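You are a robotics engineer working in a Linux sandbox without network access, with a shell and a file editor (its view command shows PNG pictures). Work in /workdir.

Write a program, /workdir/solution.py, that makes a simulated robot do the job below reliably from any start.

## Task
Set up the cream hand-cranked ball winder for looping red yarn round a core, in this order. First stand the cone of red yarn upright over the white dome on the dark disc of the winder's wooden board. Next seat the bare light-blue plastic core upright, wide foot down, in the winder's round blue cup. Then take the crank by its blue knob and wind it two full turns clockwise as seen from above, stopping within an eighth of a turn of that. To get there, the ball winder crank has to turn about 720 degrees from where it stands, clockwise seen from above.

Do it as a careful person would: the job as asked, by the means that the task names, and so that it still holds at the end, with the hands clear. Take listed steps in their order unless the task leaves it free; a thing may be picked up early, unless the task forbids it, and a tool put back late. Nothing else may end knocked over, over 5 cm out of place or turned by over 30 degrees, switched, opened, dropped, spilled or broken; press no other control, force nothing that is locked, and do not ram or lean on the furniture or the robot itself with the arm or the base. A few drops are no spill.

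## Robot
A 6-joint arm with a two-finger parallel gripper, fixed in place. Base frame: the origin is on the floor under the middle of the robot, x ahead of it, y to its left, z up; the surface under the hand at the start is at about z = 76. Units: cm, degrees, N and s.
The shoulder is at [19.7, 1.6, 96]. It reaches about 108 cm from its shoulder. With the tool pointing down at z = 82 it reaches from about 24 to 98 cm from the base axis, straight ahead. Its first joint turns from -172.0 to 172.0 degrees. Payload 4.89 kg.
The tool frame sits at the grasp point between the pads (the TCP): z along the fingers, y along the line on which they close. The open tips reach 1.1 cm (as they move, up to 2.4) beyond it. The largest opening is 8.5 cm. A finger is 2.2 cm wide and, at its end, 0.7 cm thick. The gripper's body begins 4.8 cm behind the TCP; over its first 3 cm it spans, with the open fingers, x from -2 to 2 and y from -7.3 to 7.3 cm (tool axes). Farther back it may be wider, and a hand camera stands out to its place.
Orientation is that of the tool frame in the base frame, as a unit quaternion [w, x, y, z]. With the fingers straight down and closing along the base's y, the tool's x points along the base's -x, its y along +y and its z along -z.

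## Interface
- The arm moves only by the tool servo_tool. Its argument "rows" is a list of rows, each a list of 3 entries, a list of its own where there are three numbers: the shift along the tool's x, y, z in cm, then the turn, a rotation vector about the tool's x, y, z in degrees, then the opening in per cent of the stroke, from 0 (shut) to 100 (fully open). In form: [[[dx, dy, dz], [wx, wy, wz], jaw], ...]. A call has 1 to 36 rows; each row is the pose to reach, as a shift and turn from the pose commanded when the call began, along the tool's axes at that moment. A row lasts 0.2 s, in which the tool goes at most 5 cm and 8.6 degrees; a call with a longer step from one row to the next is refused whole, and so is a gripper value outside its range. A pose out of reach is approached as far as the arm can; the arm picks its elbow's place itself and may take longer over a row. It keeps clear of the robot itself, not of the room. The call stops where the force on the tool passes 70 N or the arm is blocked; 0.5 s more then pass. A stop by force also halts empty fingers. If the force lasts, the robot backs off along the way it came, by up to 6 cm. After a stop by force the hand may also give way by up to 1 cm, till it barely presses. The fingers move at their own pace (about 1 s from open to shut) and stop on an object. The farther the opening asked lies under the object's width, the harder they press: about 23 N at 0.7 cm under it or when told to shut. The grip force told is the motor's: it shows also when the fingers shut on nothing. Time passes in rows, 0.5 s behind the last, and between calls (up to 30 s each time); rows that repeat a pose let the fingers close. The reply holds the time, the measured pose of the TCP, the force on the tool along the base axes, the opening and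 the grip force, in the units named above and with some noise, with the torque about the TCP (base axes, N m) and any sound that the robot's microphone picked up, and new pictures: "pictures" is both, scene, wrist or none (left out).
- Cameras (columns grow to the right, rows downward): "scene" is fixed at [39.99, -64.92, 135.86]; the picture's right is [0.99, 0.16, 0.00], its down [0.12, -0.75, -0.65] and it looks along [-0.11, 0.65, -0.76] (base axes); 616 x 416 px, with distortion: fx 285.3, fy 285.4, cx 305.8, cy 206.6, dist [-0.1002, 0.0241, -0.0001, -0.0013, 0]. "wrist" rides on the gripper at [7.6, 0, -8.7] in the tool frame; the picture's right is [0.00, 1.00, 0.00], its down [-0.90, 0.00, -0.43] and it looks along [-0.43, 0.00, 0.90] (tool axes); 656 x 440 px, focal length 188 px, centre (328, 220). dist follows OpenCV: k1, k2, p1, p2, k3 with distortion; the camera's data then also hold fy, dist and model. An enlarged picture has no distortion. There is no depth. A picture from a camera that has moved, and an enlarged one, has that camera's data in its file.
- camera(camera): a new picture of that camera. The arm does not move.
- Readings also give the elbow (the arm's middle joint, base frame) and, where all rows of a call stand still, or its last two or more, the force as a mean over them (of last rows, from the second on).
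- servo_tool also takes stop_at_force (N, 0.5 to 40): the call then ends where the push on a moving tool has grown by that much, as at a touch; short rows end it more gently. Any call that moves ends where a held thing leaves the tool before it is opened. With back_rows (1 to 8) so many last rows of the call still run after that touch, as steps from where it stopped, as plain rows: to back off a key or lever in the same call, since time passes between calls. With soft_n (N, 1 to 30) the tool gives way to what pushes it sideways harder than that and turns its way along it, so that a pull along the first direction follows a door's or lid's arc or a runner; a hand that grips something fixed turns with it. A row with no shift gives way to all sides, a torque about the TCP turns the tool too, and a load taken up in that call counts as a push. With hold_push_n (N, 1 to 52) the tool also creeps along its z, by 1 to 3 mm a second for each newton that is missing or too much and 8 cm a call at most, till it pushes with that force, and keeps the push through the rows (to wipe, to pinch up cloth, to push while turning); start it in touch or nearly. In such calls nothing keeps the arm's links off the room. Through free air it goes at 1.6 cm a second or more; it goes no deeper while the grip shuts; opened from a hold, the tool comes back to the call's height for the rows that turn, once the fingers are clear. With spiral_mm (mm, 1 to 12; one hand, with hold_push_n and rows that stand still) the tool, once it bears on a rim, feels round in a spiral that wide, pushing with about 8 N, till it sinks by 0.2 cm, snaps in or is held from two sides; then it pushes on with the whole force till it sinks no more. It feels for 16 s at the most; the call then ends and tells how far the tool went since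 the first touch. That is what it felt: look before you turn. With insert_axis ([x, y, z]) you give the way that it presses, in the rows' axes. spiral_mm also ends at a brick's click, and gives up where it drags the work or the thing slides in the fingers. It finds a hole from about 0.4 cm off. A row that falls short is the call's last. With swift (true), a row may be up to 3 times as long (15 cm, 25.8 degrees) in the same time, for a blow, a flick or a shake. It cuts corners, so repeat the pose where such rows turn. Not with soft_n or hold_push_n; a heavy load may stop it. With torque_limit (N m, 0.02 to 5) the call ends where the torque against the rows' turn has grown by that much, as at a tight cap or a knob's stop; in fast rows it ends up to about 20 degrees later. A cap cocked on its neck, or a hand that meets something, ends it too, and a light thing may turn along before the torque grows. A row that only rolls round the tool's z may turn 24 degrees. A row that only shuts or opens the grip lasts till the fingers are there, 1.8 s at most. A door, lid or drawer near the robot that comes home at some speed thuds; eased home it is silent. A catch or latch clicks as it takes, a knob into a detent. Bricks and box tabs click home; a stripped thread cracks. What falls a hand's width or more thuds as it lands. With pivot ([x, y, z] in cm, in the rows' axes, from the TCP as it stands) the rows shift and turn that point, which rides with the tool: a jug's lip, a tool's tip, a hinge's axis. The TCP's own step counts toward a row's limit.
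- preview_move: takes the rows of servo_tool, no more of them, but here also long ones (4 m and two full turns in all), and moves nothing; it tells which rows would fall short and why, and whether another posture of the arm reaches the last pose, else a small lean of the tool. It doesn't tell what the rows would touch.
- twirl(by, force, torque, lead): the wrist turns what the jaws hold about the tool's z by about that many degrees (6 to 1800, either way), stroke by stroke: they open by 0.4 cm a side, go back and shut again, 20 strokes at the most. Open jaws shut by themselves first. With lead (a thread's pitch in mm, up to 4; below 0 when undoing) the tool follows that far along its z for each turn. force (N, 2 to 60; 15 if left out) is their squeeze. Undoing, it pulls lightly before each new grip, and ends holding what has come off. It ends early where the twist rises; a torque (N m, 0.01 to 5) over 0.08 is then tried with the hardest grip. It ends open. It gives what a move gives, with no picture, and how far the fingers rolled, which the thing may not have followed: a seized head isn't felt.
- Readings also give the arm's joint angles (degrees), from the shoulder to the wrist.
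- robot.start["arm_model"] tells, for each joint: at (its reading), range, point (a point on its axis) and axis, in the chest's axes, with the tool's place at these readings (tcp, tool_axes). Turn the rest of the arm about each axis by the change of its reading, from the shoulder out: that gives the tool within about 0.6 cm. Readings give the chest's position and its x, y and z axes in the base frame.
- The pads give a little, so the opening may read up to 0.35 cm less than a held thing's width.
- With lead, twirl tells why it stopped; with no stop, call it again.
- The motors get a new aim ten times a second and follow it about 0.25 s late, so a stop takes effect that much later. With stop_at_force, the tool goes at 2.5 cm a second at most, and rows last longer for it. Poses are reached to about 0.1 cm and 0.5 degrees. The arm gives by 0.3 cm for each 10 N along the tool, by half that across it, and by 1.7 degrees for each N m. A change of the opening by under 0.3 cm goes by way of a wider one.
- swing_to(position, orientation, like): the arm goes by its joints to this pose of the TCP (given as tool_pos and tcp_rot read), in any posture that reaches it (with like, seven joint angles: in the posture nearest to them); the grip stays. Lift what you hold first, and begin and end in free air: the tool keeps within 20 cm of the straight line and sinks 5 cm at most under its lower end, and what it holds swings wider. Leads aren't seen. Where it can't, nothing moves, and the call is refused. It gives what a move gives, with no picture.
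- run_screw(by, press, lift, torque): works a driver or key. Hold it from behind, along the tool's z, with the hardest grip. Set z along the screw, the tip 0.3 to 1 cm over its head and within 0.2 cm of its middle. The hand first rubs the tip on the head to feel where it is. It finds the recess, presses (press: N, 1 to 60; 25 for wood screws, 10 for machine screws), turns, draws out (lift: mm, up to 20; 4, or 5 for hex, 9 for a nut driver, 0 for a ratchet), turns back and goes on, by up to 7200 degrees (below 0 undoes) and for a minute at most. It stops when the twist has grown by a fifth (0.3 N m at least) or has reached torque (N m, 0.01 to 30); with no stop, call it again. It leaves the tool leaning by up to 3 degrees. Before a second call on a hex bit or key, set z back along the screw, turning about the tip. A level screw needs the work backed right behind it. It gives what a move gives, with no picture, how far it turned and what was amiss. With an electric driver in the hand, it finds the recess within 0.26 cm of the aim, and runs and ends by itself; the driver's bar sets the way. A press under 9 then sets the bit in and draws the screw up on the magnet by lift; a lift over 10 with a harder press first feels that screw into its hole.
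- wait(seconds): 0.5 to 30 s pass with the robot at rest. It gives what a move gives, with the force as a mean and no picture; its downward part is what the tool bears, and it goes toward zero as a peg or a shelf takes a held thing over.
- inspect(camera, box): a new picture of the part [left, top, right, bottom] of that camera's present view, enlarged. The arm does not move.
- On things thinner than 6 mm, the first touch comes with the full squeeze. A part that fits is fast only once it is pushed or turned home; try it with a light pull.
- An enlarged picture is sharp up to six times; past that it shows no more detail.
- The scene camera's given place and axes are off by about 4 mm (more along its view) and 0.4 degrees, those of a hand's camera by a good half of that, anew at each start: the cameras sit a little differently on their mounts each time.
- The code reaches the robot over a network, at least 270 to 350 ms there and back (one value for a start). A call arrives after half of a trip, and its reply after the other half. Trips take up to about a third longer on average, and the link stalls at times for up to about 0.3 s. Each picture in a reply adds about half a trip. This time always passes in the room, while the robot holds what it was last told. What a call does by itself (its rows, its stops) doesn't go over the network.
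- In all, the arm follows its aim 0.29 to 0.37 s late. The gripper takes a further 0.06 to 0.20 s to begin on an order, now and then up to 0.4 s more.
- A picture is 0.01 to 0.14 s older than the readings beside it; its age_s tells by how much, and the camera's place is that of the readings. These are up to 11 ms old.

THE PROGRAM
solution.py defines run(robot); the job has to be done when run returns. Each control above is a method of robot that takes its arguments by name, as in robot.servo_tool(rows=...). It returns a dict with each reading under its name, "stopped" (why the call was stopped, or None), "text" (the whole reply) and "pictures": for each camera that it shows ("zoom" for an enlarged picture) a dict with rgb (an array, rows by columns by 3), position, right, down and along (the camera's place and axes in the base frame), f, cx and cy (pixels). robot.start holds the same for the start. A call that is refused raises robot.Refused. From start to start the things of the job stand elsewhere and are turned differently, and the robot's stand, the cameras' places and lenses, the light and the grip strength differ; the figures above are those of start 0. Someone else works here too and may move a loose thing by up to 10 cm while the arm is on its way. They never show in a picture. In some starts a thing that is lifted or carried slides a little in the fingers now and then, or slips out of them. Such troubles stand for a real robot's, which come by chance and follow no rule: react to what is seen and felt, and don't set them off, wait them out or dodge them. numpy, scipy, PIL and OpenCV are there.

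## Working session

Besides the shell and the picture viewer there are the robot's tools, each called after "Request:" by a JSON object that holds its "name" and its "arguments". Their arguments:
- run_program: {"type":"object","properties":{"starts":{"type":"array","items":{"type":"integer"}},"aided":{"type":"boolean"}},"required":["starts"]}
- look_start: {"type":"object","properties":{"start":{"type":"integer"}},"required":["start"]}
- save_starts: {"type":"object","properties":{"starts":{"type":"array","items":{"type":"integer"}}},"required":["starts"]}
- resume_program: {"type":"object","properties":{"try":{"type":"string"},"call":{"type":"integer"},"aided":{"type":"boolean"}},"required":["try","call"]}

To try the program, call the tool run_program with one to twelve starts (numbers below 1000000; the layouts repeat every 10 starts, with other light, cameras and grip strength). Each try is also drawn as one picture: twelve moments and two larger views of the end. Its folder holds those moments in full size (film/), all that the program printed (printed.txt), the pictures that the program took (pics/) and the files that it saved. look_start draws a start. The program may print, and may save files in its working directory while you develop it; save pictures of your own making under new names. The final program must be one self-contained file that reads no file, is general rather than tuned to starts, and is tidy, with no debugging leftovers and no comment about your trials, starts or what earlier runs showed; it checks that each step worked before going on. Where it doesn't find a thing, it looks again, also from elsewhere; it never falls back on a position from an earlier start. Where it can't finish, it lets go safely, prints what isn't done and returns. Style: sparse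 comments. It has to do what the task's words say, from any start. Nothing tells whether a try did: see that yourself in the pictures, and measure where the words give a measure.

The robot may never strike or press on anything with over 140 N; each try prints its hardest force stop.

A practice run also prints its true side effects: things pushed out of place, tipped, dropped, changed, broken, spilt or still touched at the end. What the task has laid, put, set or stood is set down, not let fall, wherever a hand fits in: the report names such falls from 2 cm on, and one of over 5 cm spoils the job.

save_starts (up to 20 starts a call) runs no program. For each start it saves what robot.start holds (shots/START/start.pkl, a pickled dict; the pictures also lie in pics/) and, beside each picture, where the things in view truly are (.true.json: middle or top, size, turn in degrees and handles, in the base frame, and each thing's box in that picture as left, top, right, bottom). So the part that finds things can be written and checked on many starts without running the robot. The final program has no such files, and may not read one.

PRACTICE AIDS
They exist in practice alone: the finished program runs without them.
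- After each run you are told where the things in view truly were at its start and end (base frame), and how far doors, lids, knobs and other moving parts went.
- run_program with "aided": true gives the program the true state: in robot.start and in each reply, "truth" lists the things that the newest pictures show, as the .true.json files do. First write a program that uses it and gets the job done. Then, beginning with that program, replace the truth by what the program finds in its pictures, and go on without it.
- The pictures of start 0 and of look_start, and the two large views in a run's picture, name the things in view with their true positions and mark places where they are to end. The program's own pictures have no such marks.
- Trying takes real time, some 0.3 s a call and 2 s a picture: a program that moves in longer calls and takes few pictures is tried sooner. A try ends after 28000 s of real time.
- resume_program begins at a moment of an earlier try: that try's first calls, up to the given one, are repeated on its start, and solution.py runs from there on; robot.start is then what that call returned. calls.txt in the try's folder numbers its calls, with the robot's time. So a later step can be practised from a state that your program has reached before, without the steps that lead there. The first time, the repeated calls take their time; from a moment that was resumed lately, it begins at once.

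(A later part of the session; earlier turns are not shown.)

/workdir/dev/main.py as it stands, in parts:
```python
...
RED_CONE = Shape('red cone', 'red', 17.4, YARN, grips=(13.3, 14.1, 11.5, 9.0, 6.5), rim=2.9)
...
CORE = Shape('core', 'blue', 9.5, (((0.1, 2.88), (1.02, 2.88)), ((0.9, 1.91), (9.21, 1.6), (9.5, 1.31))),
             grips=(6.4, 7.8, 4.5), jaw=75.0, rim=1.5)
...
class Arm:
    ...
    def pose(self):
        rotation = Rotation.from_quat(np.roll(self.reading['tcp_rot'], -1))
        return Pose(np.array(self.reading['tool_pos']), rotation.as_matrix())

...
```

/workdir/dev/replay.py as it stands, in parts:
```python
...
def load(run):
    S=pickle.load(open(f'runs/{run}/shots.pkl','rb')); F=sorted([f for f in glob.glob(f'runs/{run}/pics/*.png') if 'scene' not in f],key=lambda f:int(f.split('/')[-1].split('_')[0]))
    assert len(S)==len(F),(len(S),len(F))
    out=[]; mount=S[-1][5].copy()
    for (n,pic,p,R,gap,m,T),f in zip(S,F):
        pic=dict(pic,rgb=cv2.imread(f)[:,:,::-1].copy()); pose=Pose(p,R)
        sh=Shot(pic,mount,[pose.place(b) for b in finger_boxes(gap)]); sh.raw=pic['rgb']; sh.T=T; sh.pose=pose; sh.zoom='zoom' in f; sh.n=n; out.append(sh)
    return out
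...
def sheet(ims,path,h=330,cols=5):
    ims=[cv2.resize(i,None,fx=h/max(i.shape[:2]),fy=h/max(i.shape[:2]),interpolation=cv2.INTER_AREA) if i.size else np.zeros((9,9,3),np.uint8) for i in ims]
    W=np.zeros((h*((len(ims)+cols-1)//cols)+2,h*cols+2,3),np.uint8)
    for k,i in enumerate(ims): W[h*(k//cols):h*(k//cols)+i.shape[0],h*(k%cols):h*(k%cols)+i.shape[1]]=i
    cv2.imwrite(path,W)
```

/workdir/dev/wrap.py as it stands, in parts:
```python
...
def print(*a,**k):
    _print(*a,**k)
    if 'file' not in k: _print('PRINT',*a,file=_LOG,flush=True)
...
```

```bash
cd /workdir; cut -c1-230 runs/017_start27/log.txt | tail -n +120 | grep -v '^  route' | head -40; for n in 26 28 31 25; do echo == $n; grep -E 'INJECT|^load|PRINT|release|parked|picked|^hold|^setting' runs/017_start$n/log.txt | sed -E 's/\[0\.[0-9, .]+\] gap/gap/' | cut -c1-200; done
```

```text
is_seated False [0.19] None
PRINT Trying again: the core is not standing in its seat.
look_at [59.0, -19.0, 86.0] from [63.0, -13.0, 108.0] az=-120 lean=10 shot 43 call 193 cpu 0.4
look_at [59.0, -19.0, 86.0] from [56.0, -25.0, 108.0] az=60 lean=10 shot 44 call 195 cpu 0.4
look_at [59.0, -19.0, 86.0] from [61.0, -10.0, 108.0] az=80 lean=30 shot 45 call 197 cpu 0.3
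look_at [59.0, -19.0, 86.0] from [57.0, -17.0, 109.0] az=160 lean=15 shot 46 call 199 cpu 0.4
is_seated False [0.38] None
locate core [42, 43, 44, 45, 46] core c=[64.7, -23.5, 79.9] tilt=95.8 ERR=[-0.02, -0.07, 0.32] truetilt=96 True [0.91] [0.91, 0.91, 0.8, 0.76] cpu 2.6
look_at [65.0, -23.0, 80.0] from [62.0, -25.0, 103.0] az=-140 lean=15 shot 47 call 201 cpu 0.4
locate core [43, 44, 45, 46, 47] core c=[64.7, -23.5, 80.0] tilt=96.2 ERR=[-0.02, -0.07, 0.39] truetilt=96 True [0.91] [0.91, 0.91, 0.77, 0.75] cpu 1.9
hold [66.5, -21.0, 80.2] az=-127 lean=51 cpu 0.2
recheck call 204 core c=[64.7, -23.5, 80.0] tilt=96.2 ERR=[-0.02, -0.07, 0.39] truetilt=96 [0.96, 0.96, 0.96, 0.96] cpu 0.5
   call 208 t 464.0 stopped in row 16: the force on the tool changed by as much as was asked; the commanded pose now lies on the row's line, as far along as the tool got [] [67.36, -19.95, 82.96] [0.0, -0.8, 0.1] gap 6.41
hold [66.5, -21.0, 79.9] az=82 lean=58 cpu 0.2
recheck call 212 core c=[64.7, -23.5, 80.0] tilt=96.2 ERR=[-0.02, -0.07, 0.39] truetilt=96 [0.95, 0.93, 0.93, 0.93] cpu 0.3
   call 216 t 486.6 stopped in row 18: the force on the tool changed by as much as was asked; the commanded pose now lies on the row's line, as far along as the tool got [] [67.49, -20.44, 82.2] [0.5, 0.9, 2.2] gap 6.4
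hold [66.5, -21.0, 80.3] az=-138 lean=43 cpu 0.1
recheck call 220 core c=[64.7, -23.5, 80.0] tilt=96.2 ERR=[-0.02, -0.07, 0.39] truetilt=96 [0.96, 0.96, 0.96, 0.45] cpu 0.3
   call 223 t 508.4 stopped in row 12: the force on the tool changed by as much as was asked; the commanded pose now lies on the row's line, as far along as the tool got [] [66.89, -19.61, 84.61] [0.5, 0.0, 0.7] gap 6.43
hold [66.5, -21.0, 80.2] az=69 lean=53 cpu 0.1
recheck call 227 core c=[64.7, -23.5, 80.0] tilt=96.2 ERR=[-0.02, -0.07, 0.39] truetilt=96 [0.94, 0.93, 0.93, 0.93] cpu 0.3
   call 231 t 532.0 stopped in row 19: the force on the tool changed by as much as was asked; the commanded pose now lies on the row's line, as far along as the tool got [] [67.2, -20.31, 82.08] [0.4, 1.2, 0.2] gap 6.43
hold [66.5, -21.0, 80.2] az=-143 lean=53 cpu 0.1
recheck call 235 core c=[64.7, -23.5, 80.0] tilt=96.2 ERR=[-0.02, -0.07, 0.39] truetilt=96 [0.97, 0.97, 0.97, 0.96] cpu 0.3
   call 239 t 554.8 stopped in row 16: the force on the tool changed by as much as was asked; the commanded pose now lies on the row's line, as far along as the tool got [] [67.14, -19.47, 83.36] [3.4, 0.4, -2.1] gap 6.4
hold [66.5, -21.0, 79.9] az=82 lean=58 cpu 0.1
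recheck call 243 core c=[64.7, -23.5, 80.0] tilt=96.2 ERR=[-0.02, -0.07, 0.39] truetilt=96 [0.94, 0.93, 0.93, 0.93] cpu 0.3
   call 247 t 577.2 stopped in row 18: the force on the tool changed by as much as was asked; the commanded pose now lies on the row's line, as far along as the tool got [] [67.47, -20.38, 82.11] [0.6, 0.0, -0.6] gap 6.39
PRINT Trying again: the core is out of reach.
   call 250 t 584.4 None ['out of reach, approached as far as the arm can: row 9 (row 9: joint 3 at its end (1 is at the shoulder); short by 0.5 cm and 0.0 degrees)'] [74.36, -16.62, 96.18] [0.4, -0.5, 0.2] gap 8.53
look_at [65.0, -23.0, 80.0] from [69.0, -16.0, 101.0] az=60 lean=30 shot 54 call 253 cpu 0.4
locate core [54] core c=[64.5, -23.7, 80.0] tilt=90.5 ERR=[-0.2, -0.28, 0.35] truetilt=96 False [0.6] [0.95, 0.95, 0.83, 0.8] cpu 0.7
look_at [65.0, -24.0, 80.0] from [58.0, -29.0, 101.0] az=-140 lean=30 shot 55 call 255 cpu 0.3
locate core [54, 55] core c=[64.6, -23.5, 79.9] tilt=95.9 ERR=[-0.07, -0.12, 0.3] truetilt=96 True [0.91] [0.91, 0.91, 0.8, 0.73] cpu 1.1
PRINT Trying again: the core is out of reach.
look_at [65.0, -24.0, 80.0] from [58.0, -29.0, 101.0] az=-140 lean=30 shot 56 call 261 cpu 0.3
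locate core [56] core c=[65.1, -23.1, 79.2] tilt=96.2 ERR=[0.41, 0.29, -0.38] truetilt=96 False [0.57] [0.9, 0.89, 0.83, 0.82] cpu 0.6
look_at [65.0, -23.0, 79.0] from [70.0, -15.0, 101.0] az=60 lean=30 shot 57 call 263 cpu 0.3
locate core [56, 57] core c=[64.6, -23.5, 80.0] tilt=94.3 ERR=[-0.06, -0.12, 0.39] truetilt=96 True [0.91] [0.91, 0.91, 0.79, 0.73] cpu 0.9
PRINT Trying again: the core is out of reach.
== 26
hold [40.4, -30.9, 89.3] az=135 lean=0 cpu 0.2
picked call 23 gap 6.98 36.1 held [0.12, 0.0, 13.42] [-0.002, 0.0, -1.0]
load call 26 [0.09, 0.0, 13.35] [0.014, -0.0, -1.0] red cone c=[40.1, -30.6, 87.3] tilt=0.9 ERR=[-0.08, 0.06, 0.06] truetilt=0 gap 6.98
setting [69.9, -25.7, 91.1] az=165 lean=1
INJECT red cone carry 1 row 23 of 38 foot [54.2, -46.6, 78.5]
load call 31 [-1.34, 0.0, 15.25] [0.191, 0.0, -0.982] red cone c=[57.5, -44.6, 85.3] tilt=10.7 ERR=[1.76, 0.31, 0.1] truetilt=13 gap 6.65
setting [71.2, -25.6, 93.0] az=180 lean=11
load call 34 [-1.3, 0.0, 15.27] [0.184, 0.0, -0.983] red cone c=[64.4, -34.7, 87.2] tilt=0.4 ERR=[1.31, 1.09, -0.1] truetilt=18 gap 6.64
setting [71.1, -25.2, 93.0] az=-165 lean=11
setting [71.1, -25.2, 93.0] az=-165 lean=11
load call 43 [-0.15, 0.0, 15.87] [0.106, 0.0, -0.994] red cone c=[64.5, -33.4, 87.8] tilt=4.6 ERR=[0.65, 0.78, -0.04] truetilt=13 gap 6.17
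setting [71.1, -25.2, 93.6] az=-165 lean=6
load call 46 [-0.18, 0.0, 15.86] [0.107, 0.0, -0.994] red cone c=[65.2, -33.3, 88.2] tilt=0.3 ERR=[0.67, 0.76, 0.07] truetilt=9 gap 6.17
setting [71.0, -24.9, 93.6] az=-150 lean=6
setting [71.0, -24.9, 93.6] az=-150 lean=6
load call 82 [-0.12, 0.0, 15.87] [0.101, 0.0, -0.995] red cone c=[68.0, -34.6, 88.2] tilt=0.5 ERR=[0.5, 0.95, 0.02] truetilt=9 gap 6.15
setting [70.9, -24.9, 93.6] az=-150 lean=6
PRINT Trying again: the red cone does not go into its seat.
release call 116 foot [76.39, -39.47, 76.46] F [0.0, 0.1, -0.6] t 238.0
parked red cone c=[76.5, -39.5, 85.2] tilt=0.6 ERR=[-0.15, 2.16, 0.46] truetilt=0 cpu 0.7
hold [76.6, -41.6, 89.3] az=75 lean=0 cpu 0.1
picked call 130 gap 6.9 36.4 held [0.06, -0.0, 13.48] [0.001, 0.0, -1.0]
load call 133 [-0.07, -0.0, 13.87] [0.033, 0.0, -0.999] red cone c=[76.7, -41.5, 86.5] tilt=1.7 ERR=[0.14, 0.23, -0.39] truetilt=1 gap 6.9
setting [69.6, -26.0, 91.7] az=75 lean=2
load call 136 [-0.08, -0.0, 13.96] [0.038, 0.0, -0.999] red cone c=[73.4, -35.5, 87.1] tilt=0.5 ERR=[0.21, 0.18, -0.51] truetilt=2 gap 6.82
setting [69.5, -26.1, 91.8] az=75 lean=2
release call 140 foot [69.79, -25.75, 77.45] F [0.6, -0.9, 0.4] t 295.6
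hold [90.0, -14.7, 82.4] az=-60 lean=0 cpu 0.2
picked call 156 gap 3.53 38.0 held [-0.01, -0.0, 6.37] [-0.002, 0.0, -1.0]
load call 159 [0.05, -0.0, 6.29] [0.004, -0.0, -1.0] core c=[89.9, -14.9, 83.2] tilt=0.4 ERR=[-0.06, -0.0, 0.14] truetilt=0 gap 3.53
setting [59.5, -18.4, 87.7] az=-75 lean=0
load call 162 [-0.08, -0.0, 6.34] [0.075, 0.0, -0.997] core c=[69.5, -15.0, 88.3] tilt=4.0 ERR=[0.08, -0.14, 0.02] truetilt=0 gap 3.53
setting [59.4, -18.1, 87.7] az=-75 lean=4
INJECT core carry 2 row 2 of 12 foot [67.6, -15.4, 83.8]
PRINT Trying again: the core slipped out.
hold [67.7, -15.9, 86.6] az=132 lean=8 cpu 0.2
picked call 185 gap 3.52 38.0 held [0.96, 0.0, 6.37] [-0.141, -0.0, -0.99]
load call 188 [0.96, 0.0, 6.47] [-0.122, 0.0, -0.993] core c=[67.3, -15.9, 87.4] tilt=1.3 ERR=[-0.16, 0.12, 0.16] truetilt=0 gap 3.52
setting [59.6, -18.6, 87.9] az=120 lean=7
load call 191 [0.94, 0.0, 6.49] [-0.128, 0.0, -0.992] core c=[67.9, -15.4, 88.4] tilt=0.5 ERR=[-0.1, 0.18, 0.11] truetilt=1 gap 3.52
setting [59.6, -18.5, 88.0] az=120 lean=7
release call 195 foot [59.53, -18.57, 81.57] F [-0.3, -0.1, 1.0] t 435.7
PRINT Done: the crank has turned 720 degrees.
== 28
hold [45.4, -34.7, 89.3] az=45 lean=0 cpu 0.1
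picked call 24 gap 7.0 28.1 held [0.1, -0.0, 13.39] [-0.0, 0.0, -1.0]
load call 27 [-0.05, -0.0, 13.58] [0.03, 0.0, -1.0] red cone c=[45.4, -34.6, 86.9] tilt=1.7 ERR=[0.03, -0.02, -0.08] truetilt=0 gap 6.99
setting [69.3, -26.1, 91.4] az=60 lean=2
INJECT red cone carry 1 row 6 of 18 foot [47.0, -29.1, 78.6]
PRINT Trying again: the red cone slipped out.
hold [47.2, -28.2, 89.3] az=-90 lean=0 cpu 0.1
picked call 44 gap 7.03 27.9 held [0.14, 0.0, 13.37] [0.001, -0.0, -1.0]
load call 47 [-0.07, 0.0, 13.72] [0.038, -0.0, -0.999] red cone c=[47.1, -28.4, 86.8] tilt=2.2 ERR=[0.02, -0.12, -0.3] truetilt=0 gap 7.03
setting [69.4, -25.3, 91.5] az=-75 lean=2
load call 50 [-3.08, 0.0, 15.4] [0.231, -0.0, -0.973] red cone c=[57.4, -26.6, 89.3] tilt=11.3 ERR=[0.45, 1.42, 0.26] truetilt=8 gap 6.41
setting [69.2, -25.3, 93.5] az=-60 lean=13
load call 53 [-3.11, 0.0, 15.4] [0.232, -0.0, -0.973] red cone c=[59.1, -27.6, 91.3] tilt=0.3 ERR=[0.02, 1.54, 0.06] truetilt=14 gap 6.41
setting [69.2, -25.3, 93.5] az=-60 lean=13
setting [69.2, -25.3, 93.5] az=-60 lean=13
load call 61 [-3.2, 0.0, 15.42] [0.238, -0.0, -0.971] red cone c=[74.1, -33.5, 88.2] tilt=0.1 ERR=[0.07, 1.53, -0.02] truetilt=14 gap 6.41
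setting [69.2, -25.3, 93.6] az=-60 lean=14
setting [69.2, -25.3, 93.6] az=-60 lean=14
load call 98 [-3.5, 0.0, 15.36] [0.25, -0.0, -0.968] red cone c=[74.0, -33.4, 88.2] tilt=0.9 ERR=[-0.04, 1.39, -0.02] truetilt=11 gap 6.35
setting [69.3, -25.4, 93.6] az=-60 lean=14
PRINT Trying again: the red cone does not go into its seat.
release call 133 foot [46.54, -31.32, 76.53] F [0.2, 0.0, 0.7] t 269.7
parked red cone c=[46.6, -31.3, 85.2] tilt=0.4 ERR=[1.3, 2.2, 0.53] truetilt=0 cpu 0.7
hold [45.2, -33.5, 89.3] az=-30 lean=0 cpu 0.1
picked call 149 gap 7.02 28.5 held [0.18, 0.0, 13.35] [-0.001, -0.0, -1.0]
load call 152 [-0.0, 0.0, 13.45] [0.029, -0.0, -1.0] red cone c=[45.3, -33.5, 87.0] tilt=1.7 ERR=[-0.03, 0.01, -0.07] truetilt=0 gap 7.02
setting [69.1, -25.7, 91.3] az=-15 lean=2
PRINT Trying again: the red cone slipped out.
hold [55.5, -28.7, 89.3] az=135 lean=0 cpu 0.1
picked call 168 gap 6.98 28.6 held [0.15, -0.0, 13.37] [-0.006, 0.0, -1.0]
load call 171 [0.02, -0.0, 13.74] [0.028, -0.0, -1.0] red cone c=[55.4, -28.6, 86.8] tilt=1.6 ERR=[-0.15, 0.08, -0.28] truetilt=0 gap 6.98
setting [69.9, -26.0, 91.6] az=150 lean=2
load call 174 [0.19, -0.0, 17.11] [-0.002, 0.0, -1.0] red cone c=[57.7, -27.9, 88.0] tilt=1.8 ERR=[-0.08, 0.11, 0.35] truetilt=2 gap 6.0
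setting [69.7, -25.8, 94.9] az=165 lean=0
load call 177 [0.22, -0.0, 17.17] [-0.008, 0.0, -1.0] red cone c=[57.8, -27.8, 90.3] tilt=0.5 ERR=[-0.08, 0.07, 0.27] truetilt=1 gap 6.0
setting [69.6, -25.8, 95.0] az=180 lean=0
release call 182 foot [69.46, -25.66, 78.11] F [0.7, -0.9, 1.3] t 388.2
hold [94.0, -43.1, 83.8] az=120 lean=34 cpu 0.1
picked call 201 gap 3.4 29.4 held [4.41, -0.0, 6.48] [-0.557, 0.0, -0.831]
load call 204 [4.36, -0.0, 6.53] [-0.523, 0.0, -0.852] core c=[93.4, -42.2, 83.2] tilt=2.3 ERR=[-0.08, 0.13, -0.02] truetilt=0 gap 3.4
setting [59.5, -18.8, 89.3] az=105 lean=32
load call 207 [4.37, -0.0, 6.52] [-0.527, -0.0, -0.85] core c=[71.0, -16.6, 87.5] tilt=0.4 ERR=[-0.06, 0.18, 0.06] truetilt=3 gap 3.4
setting [59.5, -18.8, 89.3] az=105 lean=32
INJECT core carry 2 row 7 of 14 foot [65.4, -17.6, 85.1]
setting [59.5, -18.8, 89.3] az=105 lean=32
load call 215 [6.15, 0.0, 7.57] [-0.756, -0.0, -0.655] core c=[66.4, -13.2, 85.5] tilt=17.3 ERR=[-0.17, -0.41, 0.64] truetilt=4 gap 3.25
setting [59.9, -16.9, 91.0] az=75 lean=49
load call 218 [5.59, 0.0, 9.22] [-0.655, -0.0, -0.755] core c=[67.0, -15.0, 86.7] tilt=8.3 ERR=[-0.59, -1.07, 0.0] truetilt=18 gap 3.25
setting [60.3, -17.0, 92.1] az=60 lean=41
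load call 221 [5.68, 0.0, 8.73] [-0.566, -0.0, -0.824] core c=[67.7, -13.3, 88.7] tilt=6.7 ERR=[-0.38, 0.02, 0.12] truetilt=11 gap 3.25
setting [59.5, -18.3, 91.8] az=75 lean=35
release call 238 foot [59.14, -18.29, 81.68] F [1.3, 0.0, 0.2] t 512.4
PRINT Done: the crank has turned 719 degrees.
== 31
hold [36.0, -77.2, 89.3] az=-165 lean=0 cpu 0.1
picked call 25 gap 6.94 25.3 held [0.08, -0.0, 13.45] [-0.004, 0.0, -1.0]
load call 28 [0.01, -0.0, 13.34] [0.008, -0.0, -1.0] red cone c=[36.1, -77.3, 87.1] tilt=0.6 ERR=[-0.02, -0.02, 0.14] truetilt=0 gap 6.94
setting [57.5, -49.0, 91.1] az=-135 lean=0
load call 31 [-0.06, -0.0, 13.38] [0.021, -0.0, -1.0] red cone c=[50.4, -43.4, 91.0] tilt=0.8 ERR=[-0.05, -0.12, 0.15] truetilt=1 gap 6.94
setting [57.5, -48.9, 91.2] az=-135 lean=1
INJECT red cone carry 2 row 6 of 8 foot [55.7, -47.6, 82.4]
setting [57.5, -48.9, 91.2] az=-135 lean=1
load call 39 [8.82, 0.0, 14.58] [-0.562, -0.0, -0.827] red cone c=[62.0, -45.9, 87.1] tilt=35.2 ERR=[0.18, -0.11, 0.26] truetilt=34 gap 6.04
setting [56.6, -49.5, 94.8] az=-150 lean=34
load call 42 [8.63, 0.0, 14.64] [-0.553, -0.0, -0.833] red cone c=[65.4, -42.4, 87.2] tilt=0.6 ERR=[0.09, -0.17, 0.27] truetilt=2 gap 6.04
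setting [56.6, -49.5, 94.7] az=-150 lean=34
release call 46 foot [57.39, -49.31, 78.14] F [0.8, 0.4, 0.3] t 133.8
hold [84.0, -24.6, 82.4] az=120 lean=0 cpu 0.1
picked call 65 gap 3.57 26.9 held [-0.01, -0.0, 6.47] [0.001, -0.0, -1.0]
load call 68 [0.13, -0.0, 6.46] [-0.009, -0.0, -1.0] core c=[83.9, -24.5, 83.2] tilt=0.7 ERR=[0.01, -0.07, -0.0] truetilt=0 gap 3.57
setting [45.2, -51.1, 87.8] az=150 lean=1
INJECT core carry 1 row 21 of 34 foot [62.1, -33.2, 79.3]
load call 73 [0.13, 0.0, 6.46] [-0.009, 0.0, -1.0] core c=[58.2, -35.2, 84.6] tilt=0.4 ERR=[-1.21, -0.35, 3.17] truetilt=17 gap 3.74
setting [45.2, -51.1, 87.8] az=150 lean=1
release call 78 foot [45.13, -51.04, 81.65] F [0.7, -0.1, -0.3] t 216.6
PRINT Trying again: the core is not standing in its seat.
hold [42.3, -49.6, 84.7] az=146 lean=26 cpu 0.1
picked call 105 gap 3.5 26.6 held [4.21, -0.0, 4.68] [-0.7, -0.0, -0.714]
load call 108 [4.42, 0.0, 4.72] [-0.681, -0.0, -0.732] core c=[41.4, -49.0, 86.6] tilt=69.2 ERR=[-0.03, 0.03, 0.14] truetilt=71 gap 3.5
setting [45.2, -51.1, 87.8] az=150 lean=43
load call 111 [4.28, 0.0, 4.91] [-0.652, -0.0, -0.758] core c=[38.3, -45.4, 88.5] tilt=2.1 ERR=[-0.08, 0.05, -0.03] truetilt=3 gap 3.5
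setting [45.2, -51.1, 87.9] az=150 lean=41
release call 116 foot [45.14, -51.07, 81.51] F [0.3, 0.5, -0.4] t 330.7
PRINT Done: the crank has turned 719 degrees.
== 25
hold [40.4, -36.4, 89.3] az=105 lean=0 cpu 0.1
picked call 23 gap 6.95 34.3 held [0.21, 0.0, 13.42] [-0.004, -0.0, -1.0]
load call 26 [0.24, 0.0, 13.58] [0.01, 0.0, -1.0] red cone c=[40.3, -36.3, 86.9] tilt=0.8 ERR=[-0.05, 0.13, -0.14] truetilt=0 gap 6.95
setting [66.4, -29.5, 91.4] az=135 lean=1
load call 29 [-0.95, -0.0, 17.44] [0.109, 0.0, -0.994] red cone c=[55.0, -33.4, 85.2] tilt=5.5 ERR=[1.02, -0.14, 0.15] truetilt=5 gap 6.0
setting [66.9, -29.7, 95.3] az=150 lean=6
INJECT red cone carry 2 row 2 of 6 foot [55.7, -33.9, 78.7]
PRINT Trying again: the red cone slipped out.
hold [53.7, -32.9, 89.3] az=-30 lean=0 cpu 0.1
picked call 46 gap 7.07 33.0 held [0.16, -0.0, 13.42] [-0.002, -0.0, -1.0]
load call 49 [-0.02, -0.0, 13.58] [0.03, 0.0, -1.0] red cone c=[53.7, -33.0, 86.9] tilt=1.8 ERR=[0.08, -0.15, -0.25] truetilt=1 gap 7.07
setting [65.7, -29.1, 91.4] az=-15 lean=2
load call 52 [-0.02, -0.0, 13.41] [0.028, 0.0, -1.0] red cone c=[54.9, -33.3, 89.4] tilt=0.1 ERR=[0.08, -0.12, -0.1] truetilt=2 gap 7.01
setting [65.8, -29.2, 91.2] az=0 lean=2
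release call 58 foot [65.97, -29.38, 77.89] F [-1.2, -2.1, -2.8] t 144.3
hold [87.6, -40.2, 82.4] az=-165 lean=16 cpu 0.1
picked call 74 gap 3.56 35.8 held [2.0, -0.0, 6.11] [-0.282, 0.0, -0.96]
load call 77 [1.89, 0.0, 6.32] [-0.026, 0.0, -1.0] core c=[86.2, -40.5, 82.9] tilt=14.8 ERR=[-0.96, -0.29, -0.28] truetilt=0 gap 3.56
setting [57.7, -22.0, 87.8] az=180 lean=2
INJECT core carry 1 row 2 of 40 foot [86.4, -38.4, 79.5]
PRINT Trying again: the core slipped out.
hold [78.3, -42.9, 78.9] az=32 lean=17 cpu 0.1
picked call 94 gap 3.48 36.0 held [5.96, -0.0, 1.89] [-0.983, 0.0, -0.183]
load call 97 [5.94, -0.0, 1.99] [-0.983, 0.0, -0.184] core c=[79.4, -42.4, 80.8] tilt=96.8 ERR=[0.1, 0.03, 0.06] truetilt=98 gap 3.48
PRINT Trying again: the core needs another grip.
release call 99 foot [79.64, -39.15, 79.04] F [-0.7, 0.3, -0.1] t 249.6
parked core c=[77.3, -43.2, 78.3] tilt=99.3 ERR=[-0.21, 0.2, 0.07] truetilt=98 cpu 0.8
hold [77.7, -43.1, 79.0] az=59 lean=30 cpu 0.1
picked call 115 gap 3.62 35.4 held [3.92, -0.0, 2.2] [-0.926, 0.0, -0.376]
load call 118 [3.98, -0.0, 2.1] [-0.967, 0.0, -0.254] core c=[77.2, -43.7, 80.5] tilt=105.2 ERR=[0.21, 0.28, -0.26] truetilt=98 gap 3.62
PRINT Trying again: the core needs another grip.
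release call 120 foot [79.57, -39.14, 79.17] F [0.2, 0.1, 0.1] t 307.2
parked core c=[77.2, -43.2, 78.4] tilt=99.0 ERR=[0.04, 0.09, 0.22] truetilt=98 cpu 0.7
hold [77.4, -42.9, 79.0] az=60 lean=30 cpu 0.1
picked call 137 gap 3.63 35.7 held [3.82, -0.0, 2.09] [-0.927, 0.0, -0.374]
load call 140 [3.8, -0.0, 1.97] [-0.961, 0.0, -0.278] core c=[77.0, -43.8, 80.6] tilt=103.5 ERR=[0.08, 0.22, -0.09] truetilt=98 gap 3.63
PRINT Trying again: the core needs another grip.
release call 142 foot [79.7, -39.06, 79.18] F [-0.9, -1.3, 0.3] t 365.3
parked core c=[77.3, -43.1, 78.5] tilt=98.8 ERR=[0.13, 0.19, 0.26] truetilt=98 cpu 0.7
hold [77.4, -42.9, 79.0] az=60 lean=30 cpu 0.1
picked call 159 gap 3.63 35.0 held [3.92, -0.0, 2.16] [-0.929, 0.0, -0.371]
load call 162 [3.8, -0.0, 2.34] [-0.93, 0.0, -0.369] core c=[76.9, -43.7, 80.7] tilt=97.9 ERR=[0.11, 0.11, 0.01] truetilt=98 gap 3.63
setting [55.6, -22.7, 85.8] az=-120 lean=68
load call 166 [3.86, 0.0, 2.62] [-0.903, -0.0, -0.429] core c=[51.4, -29.9, 89.4] tilt=3.7 ERR=[-0.01, -0.08, 0.13] truetilt=2 gap 3.61
setting [55.7, -22.6, 86.0] az=-120 lean=65
setting [55.7, -22.6, 86.0] az=-120 lean=65
load call 175 [4.05, 0.0, 2.53] [-0.934, -0.0, -0.358] core c=[49.2, -27.6, 86.5] tilt=4.8 ERR=[0.01, 0.08, 0.05] truetilt=6 gap 3.61
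setting [55.6, -22.8, 86.1] az=-120 lean=69
release call 180 foot [55.97, -22.0, 81.43] F [0.5, -0.5, 0.0] t 462.2
PRINT Done: the crank has turned 719 degrees.
```

```bash
cd /workdir; cat dev/t9.py; cat dev/replay.py; cat dev/ed.py; ls runs/017_start27 runs/017_start27/film; ls runs | wc -l; ls runs/*/shots.pkl | wc -l
```

```text
import sys,re,time; sys.path.insert(0,'dev')
from replay import *
class A:
    take=Arm.take
    def look(s): return s.wide
    def close_up(s,w,p): return s.sh
class J:
    def others(s,shape): return s.o
for run in sys.argv[1:]:
    S=load(run); W=true_winder(S[-1].T); print(run)
    held=None
    for line in open(f'runs/{run}/log.txt'):
        if line.startswith('picked'):
            a,b=[np.array(eval(x)) for x in re.findall(r'\[[^]]*\]',line)]; g0=float(line.split()[4]); held=Body(CORE if ' gap 3' in line else RED_CONE,a,unit(b))
        if line.startswith('load call'):
            n=int(line.split()[2]); sh=[s for s in S if s.n==n][-1]
            j=J(); j.arm=A(); j.arm.sh=sh; j.arm.pose=sh.pose; j.arm.wide=[s for s in S if s.n<=n and not s.zoom][-1]
            j.o=[b for b in [W.cup,W.knob,true_body(sh.T,RED_CONE),true_body(S[-1].T,BLUE_CONE)] if b.shape!=held.shape]
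            out=[]; t0=time.time(); tc,tt=sh.T[held.shape.name]
            for sl,an in ((0,0),(.5,0),(-.5,-8),(0,20)):
                j.arm.held=held.in_room(sh.pose).moved(sl*UP).moved(0,turn(sh.pose.R[:,1],an),sh.pose.p).in_tool(sh.pose)
                j.arm.held_gap=g0; j.arm.gap=float(line.split()[-1]); Job.check_load(j); b=j.arm.held.in_room(sh.pose); d=b.centre-tc
                out.append(f'{norm(d[:2]):.2f}/{d[2]:+.1f}/{b.tilt-tt:+.0f}')
            if max(abs(float(x))/k for o in out for x,k in zip(o.split('/'),(.25,.6,3.5)))>1: print('  ',held.shape.name[:4],n,*out,round((time.time()-t0)/4,1))
import sys,pickle,glob; sys.path.insert(0,'dev')
from main import *
def load(run):
    S=pickle.load(open(f'runs/{run}/shots.pkl','rb')); F=sorted([f for f in glob.glob(f'runs/{run}/pics/*.png') if 'scene' not in f],key=lambda f:int(f.split('/')[-1].split('_')[0]))
    assert len(S)==len(F),(len(S),len(F))
    out=[]; mount=S[-1][5].copy()
    for (n,pic,p,R,gap,m,T),f in zip(S,F):
        pic=dict(pic,rgb=cv2.imread(f)[:,:,::-1].copy()); pose=Pose(p,R)
        sh=Shot(pic,mount,[pose.place(b) for b in finger_boxes(gap)]); sh.raw=pic['rgb']; sh.T=T; sh.pose=pose; sh.zoom='zoom' in f; sh.n=n; out.append(sh)
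    return out
def true_winder(T):
    return Winder(np.append(T['cup'][:2],76),T['yaw']-180,T['yaw']-90-T.get('now',0))
def true_body(T,shape):
    return Body(shape,T[shape.name][0]-UP*shape.length/2)
def draw(sh,bodies,colour=None,k=3,pad=25):
    im=sh.raw[:,:,::-1].copy(); im=cv2.resize(im,None,fx=k,fy=k,interpolation=cv2.INTER_CUBIC)
    if colour:
        for q in sh.border(colour)[0]: cv2.circle(im,tuple(np.round((q+.5)*k-.5).astype(int).tolist()),1,(255,0,255),-1)
    pts=[]
    for b in bodies:
        for part in b.outline():
            uv=(sh.project(part)+.5)*k-.5; pts.append(uv)
            cv2.polylines(im,[cv2.convexHull(np.round(uv*8).astype(np.int32))],True,(0,255,0),1,cv2.LINE_AA,3)
    pts=np.vstack(pts); lo=np.maximum(pts.min(0)-pad,0).astype(int); hi=(pts.max(0)+pad).astype(int)
    return im[lo[1]:hi[1],lo[0]:hi[0]]
def sheet(ims,path,h=330,cols=5):
    ims=[cv2.resize(i,None,fx=h/max(i.shape[:2]),fy=h/max(i.shape[:2]),interpolation=cv2.INTER_AREA) if i.size else np.zeros((9,9,3),np.uint8) for i in ims]
    W=np.zeros((h*((len(ims)+cols-1)//cols)+2,h*cols+2,3),np.uint8)
    for k,i in enumerate(ims): W[h*(k//cols):h*(k//cols)+i.shape[0],h*(k%cols):h*(k%cols)+i.shape[1]]=i
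    cv2.imwrite(path,W)
class Ed:
    def __init__(s,path='dev/main.py'): s.path=path; s.s=open(path).read()
    def sub(s,a,b,new):
        assert s.s.count(a)==1,(a,s.s.count(a)); i=s.s.index(a); j=s.s.index(b,i); s.s=s.s[:i]+new+s.s[j:]
    def rep(s,a,b):
        assert s.s.count(a)==1,(a,s.s.count(a)); s.s=s.s.replace(a,b)
    def save(s): open(s.path,'w').write(s.s)
runs/017_start27:
calls.txt
film
film.png
log.txt
pics
printed.txt
shots.pkl
solution.py

runs/017_start27/film:
00_0s.png
01_34s.png
02_82s.png
03_108s.png
04_135s.png
05_170s.png
06_230s.png
07_289s.png
08_360s.png
09_457s.png
10_603s.png
11_738s.png
64
53
```

```bash
cd /workdir; cat > dev/t19.py <<'E'
import sys; sys.path.insert(0,'dev')
from replay import *
ims=[]
for run,n,shape in (('017_start27',40,RED_CONE),('017_start28',50,RED_CONE),('017_start26',31,RED_CONE),('017_start27',174,CORE),('017_start31',73,CORE)):
    S=load(run)
    for s in S:
        if n-1<=s.n<=n and s.n>=n-1:
            if s.zoom or True: ims.append(s.raw[:,:,::-1].copy())
print(len(ims))
sheet(ims,'/tmp/a.png',h=400,cols=4)
S=load('017_start27')
for s in S[-40:]:
    print(s.n,np.round(s.T['red cone'][0],1),s.T['red cone'][1],np.round(s.pose.p,0))
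E
python dev/t19.py | awk 'NR<2 || (NR>8 && NR<30)'
```

```text
10
168 [ 69.5 -26.   86.5] 0 [ 93. -30.  85.]
169 [ 69.5 -26.   86.5] 0 [ 93. -30.  85.]
173 [ 69.5 -26.   86.5] 0 [ 83. -21.  86.]
174 [ 69.5 -26.   86.5] 0 [ 83. -21.  86.]
184 [ 53.6 -33.5  79.5] 94 [ 55. -11. 107.]
186 [ 53.6 -33.5  79.5] 94 [ 61. -27. 108.]
189 [ 53.6 -33.5  79.5] 94 [ 68. -16. 107.]
191 [ 53.6 -33.5  79.5] 94 [ 51. -22. 108.]
193 [ 53.6 -33.5  79.5] 94 [ 63. -13. 108.]
195 [ 53.6 -33.5  79.5] 94 [ 56. -25. 108.]
197 [ 53.6 -33.5  79.5] 94 [ 61. -10. 108.]
199 [ 53.6 -33.5  79.5] 94 [ 57. -17. 109.]
201 [ 53.6 -33.5  79.5] 94 [ 62. -25. 103.]
204 [ 53.6 -33.5  79.5] 94 [ 69. -18.  89.]
212 [ 53.6 -33.5  79.5] 94 [ 71. -19.  89.]
220 [ 53.6 -33.5  79.5] 94 [ 68. -18.  89.]
227 [ 53.6 -33.5  79.5] 94 [ 70. -18.  89.]
235 [ 53.6 -33.5  79.5] 94 [ 68. -17.  89.]
243 [ 53.6 -33.5  79.5] 94 [ 71. -19.  89.]
253 [ 53.6 -33.5  79.5] 94 [ 69. -16. 101.]
255 [ 53.6 -33.5  79.5] 94 [ 58. -29. 101.]
```

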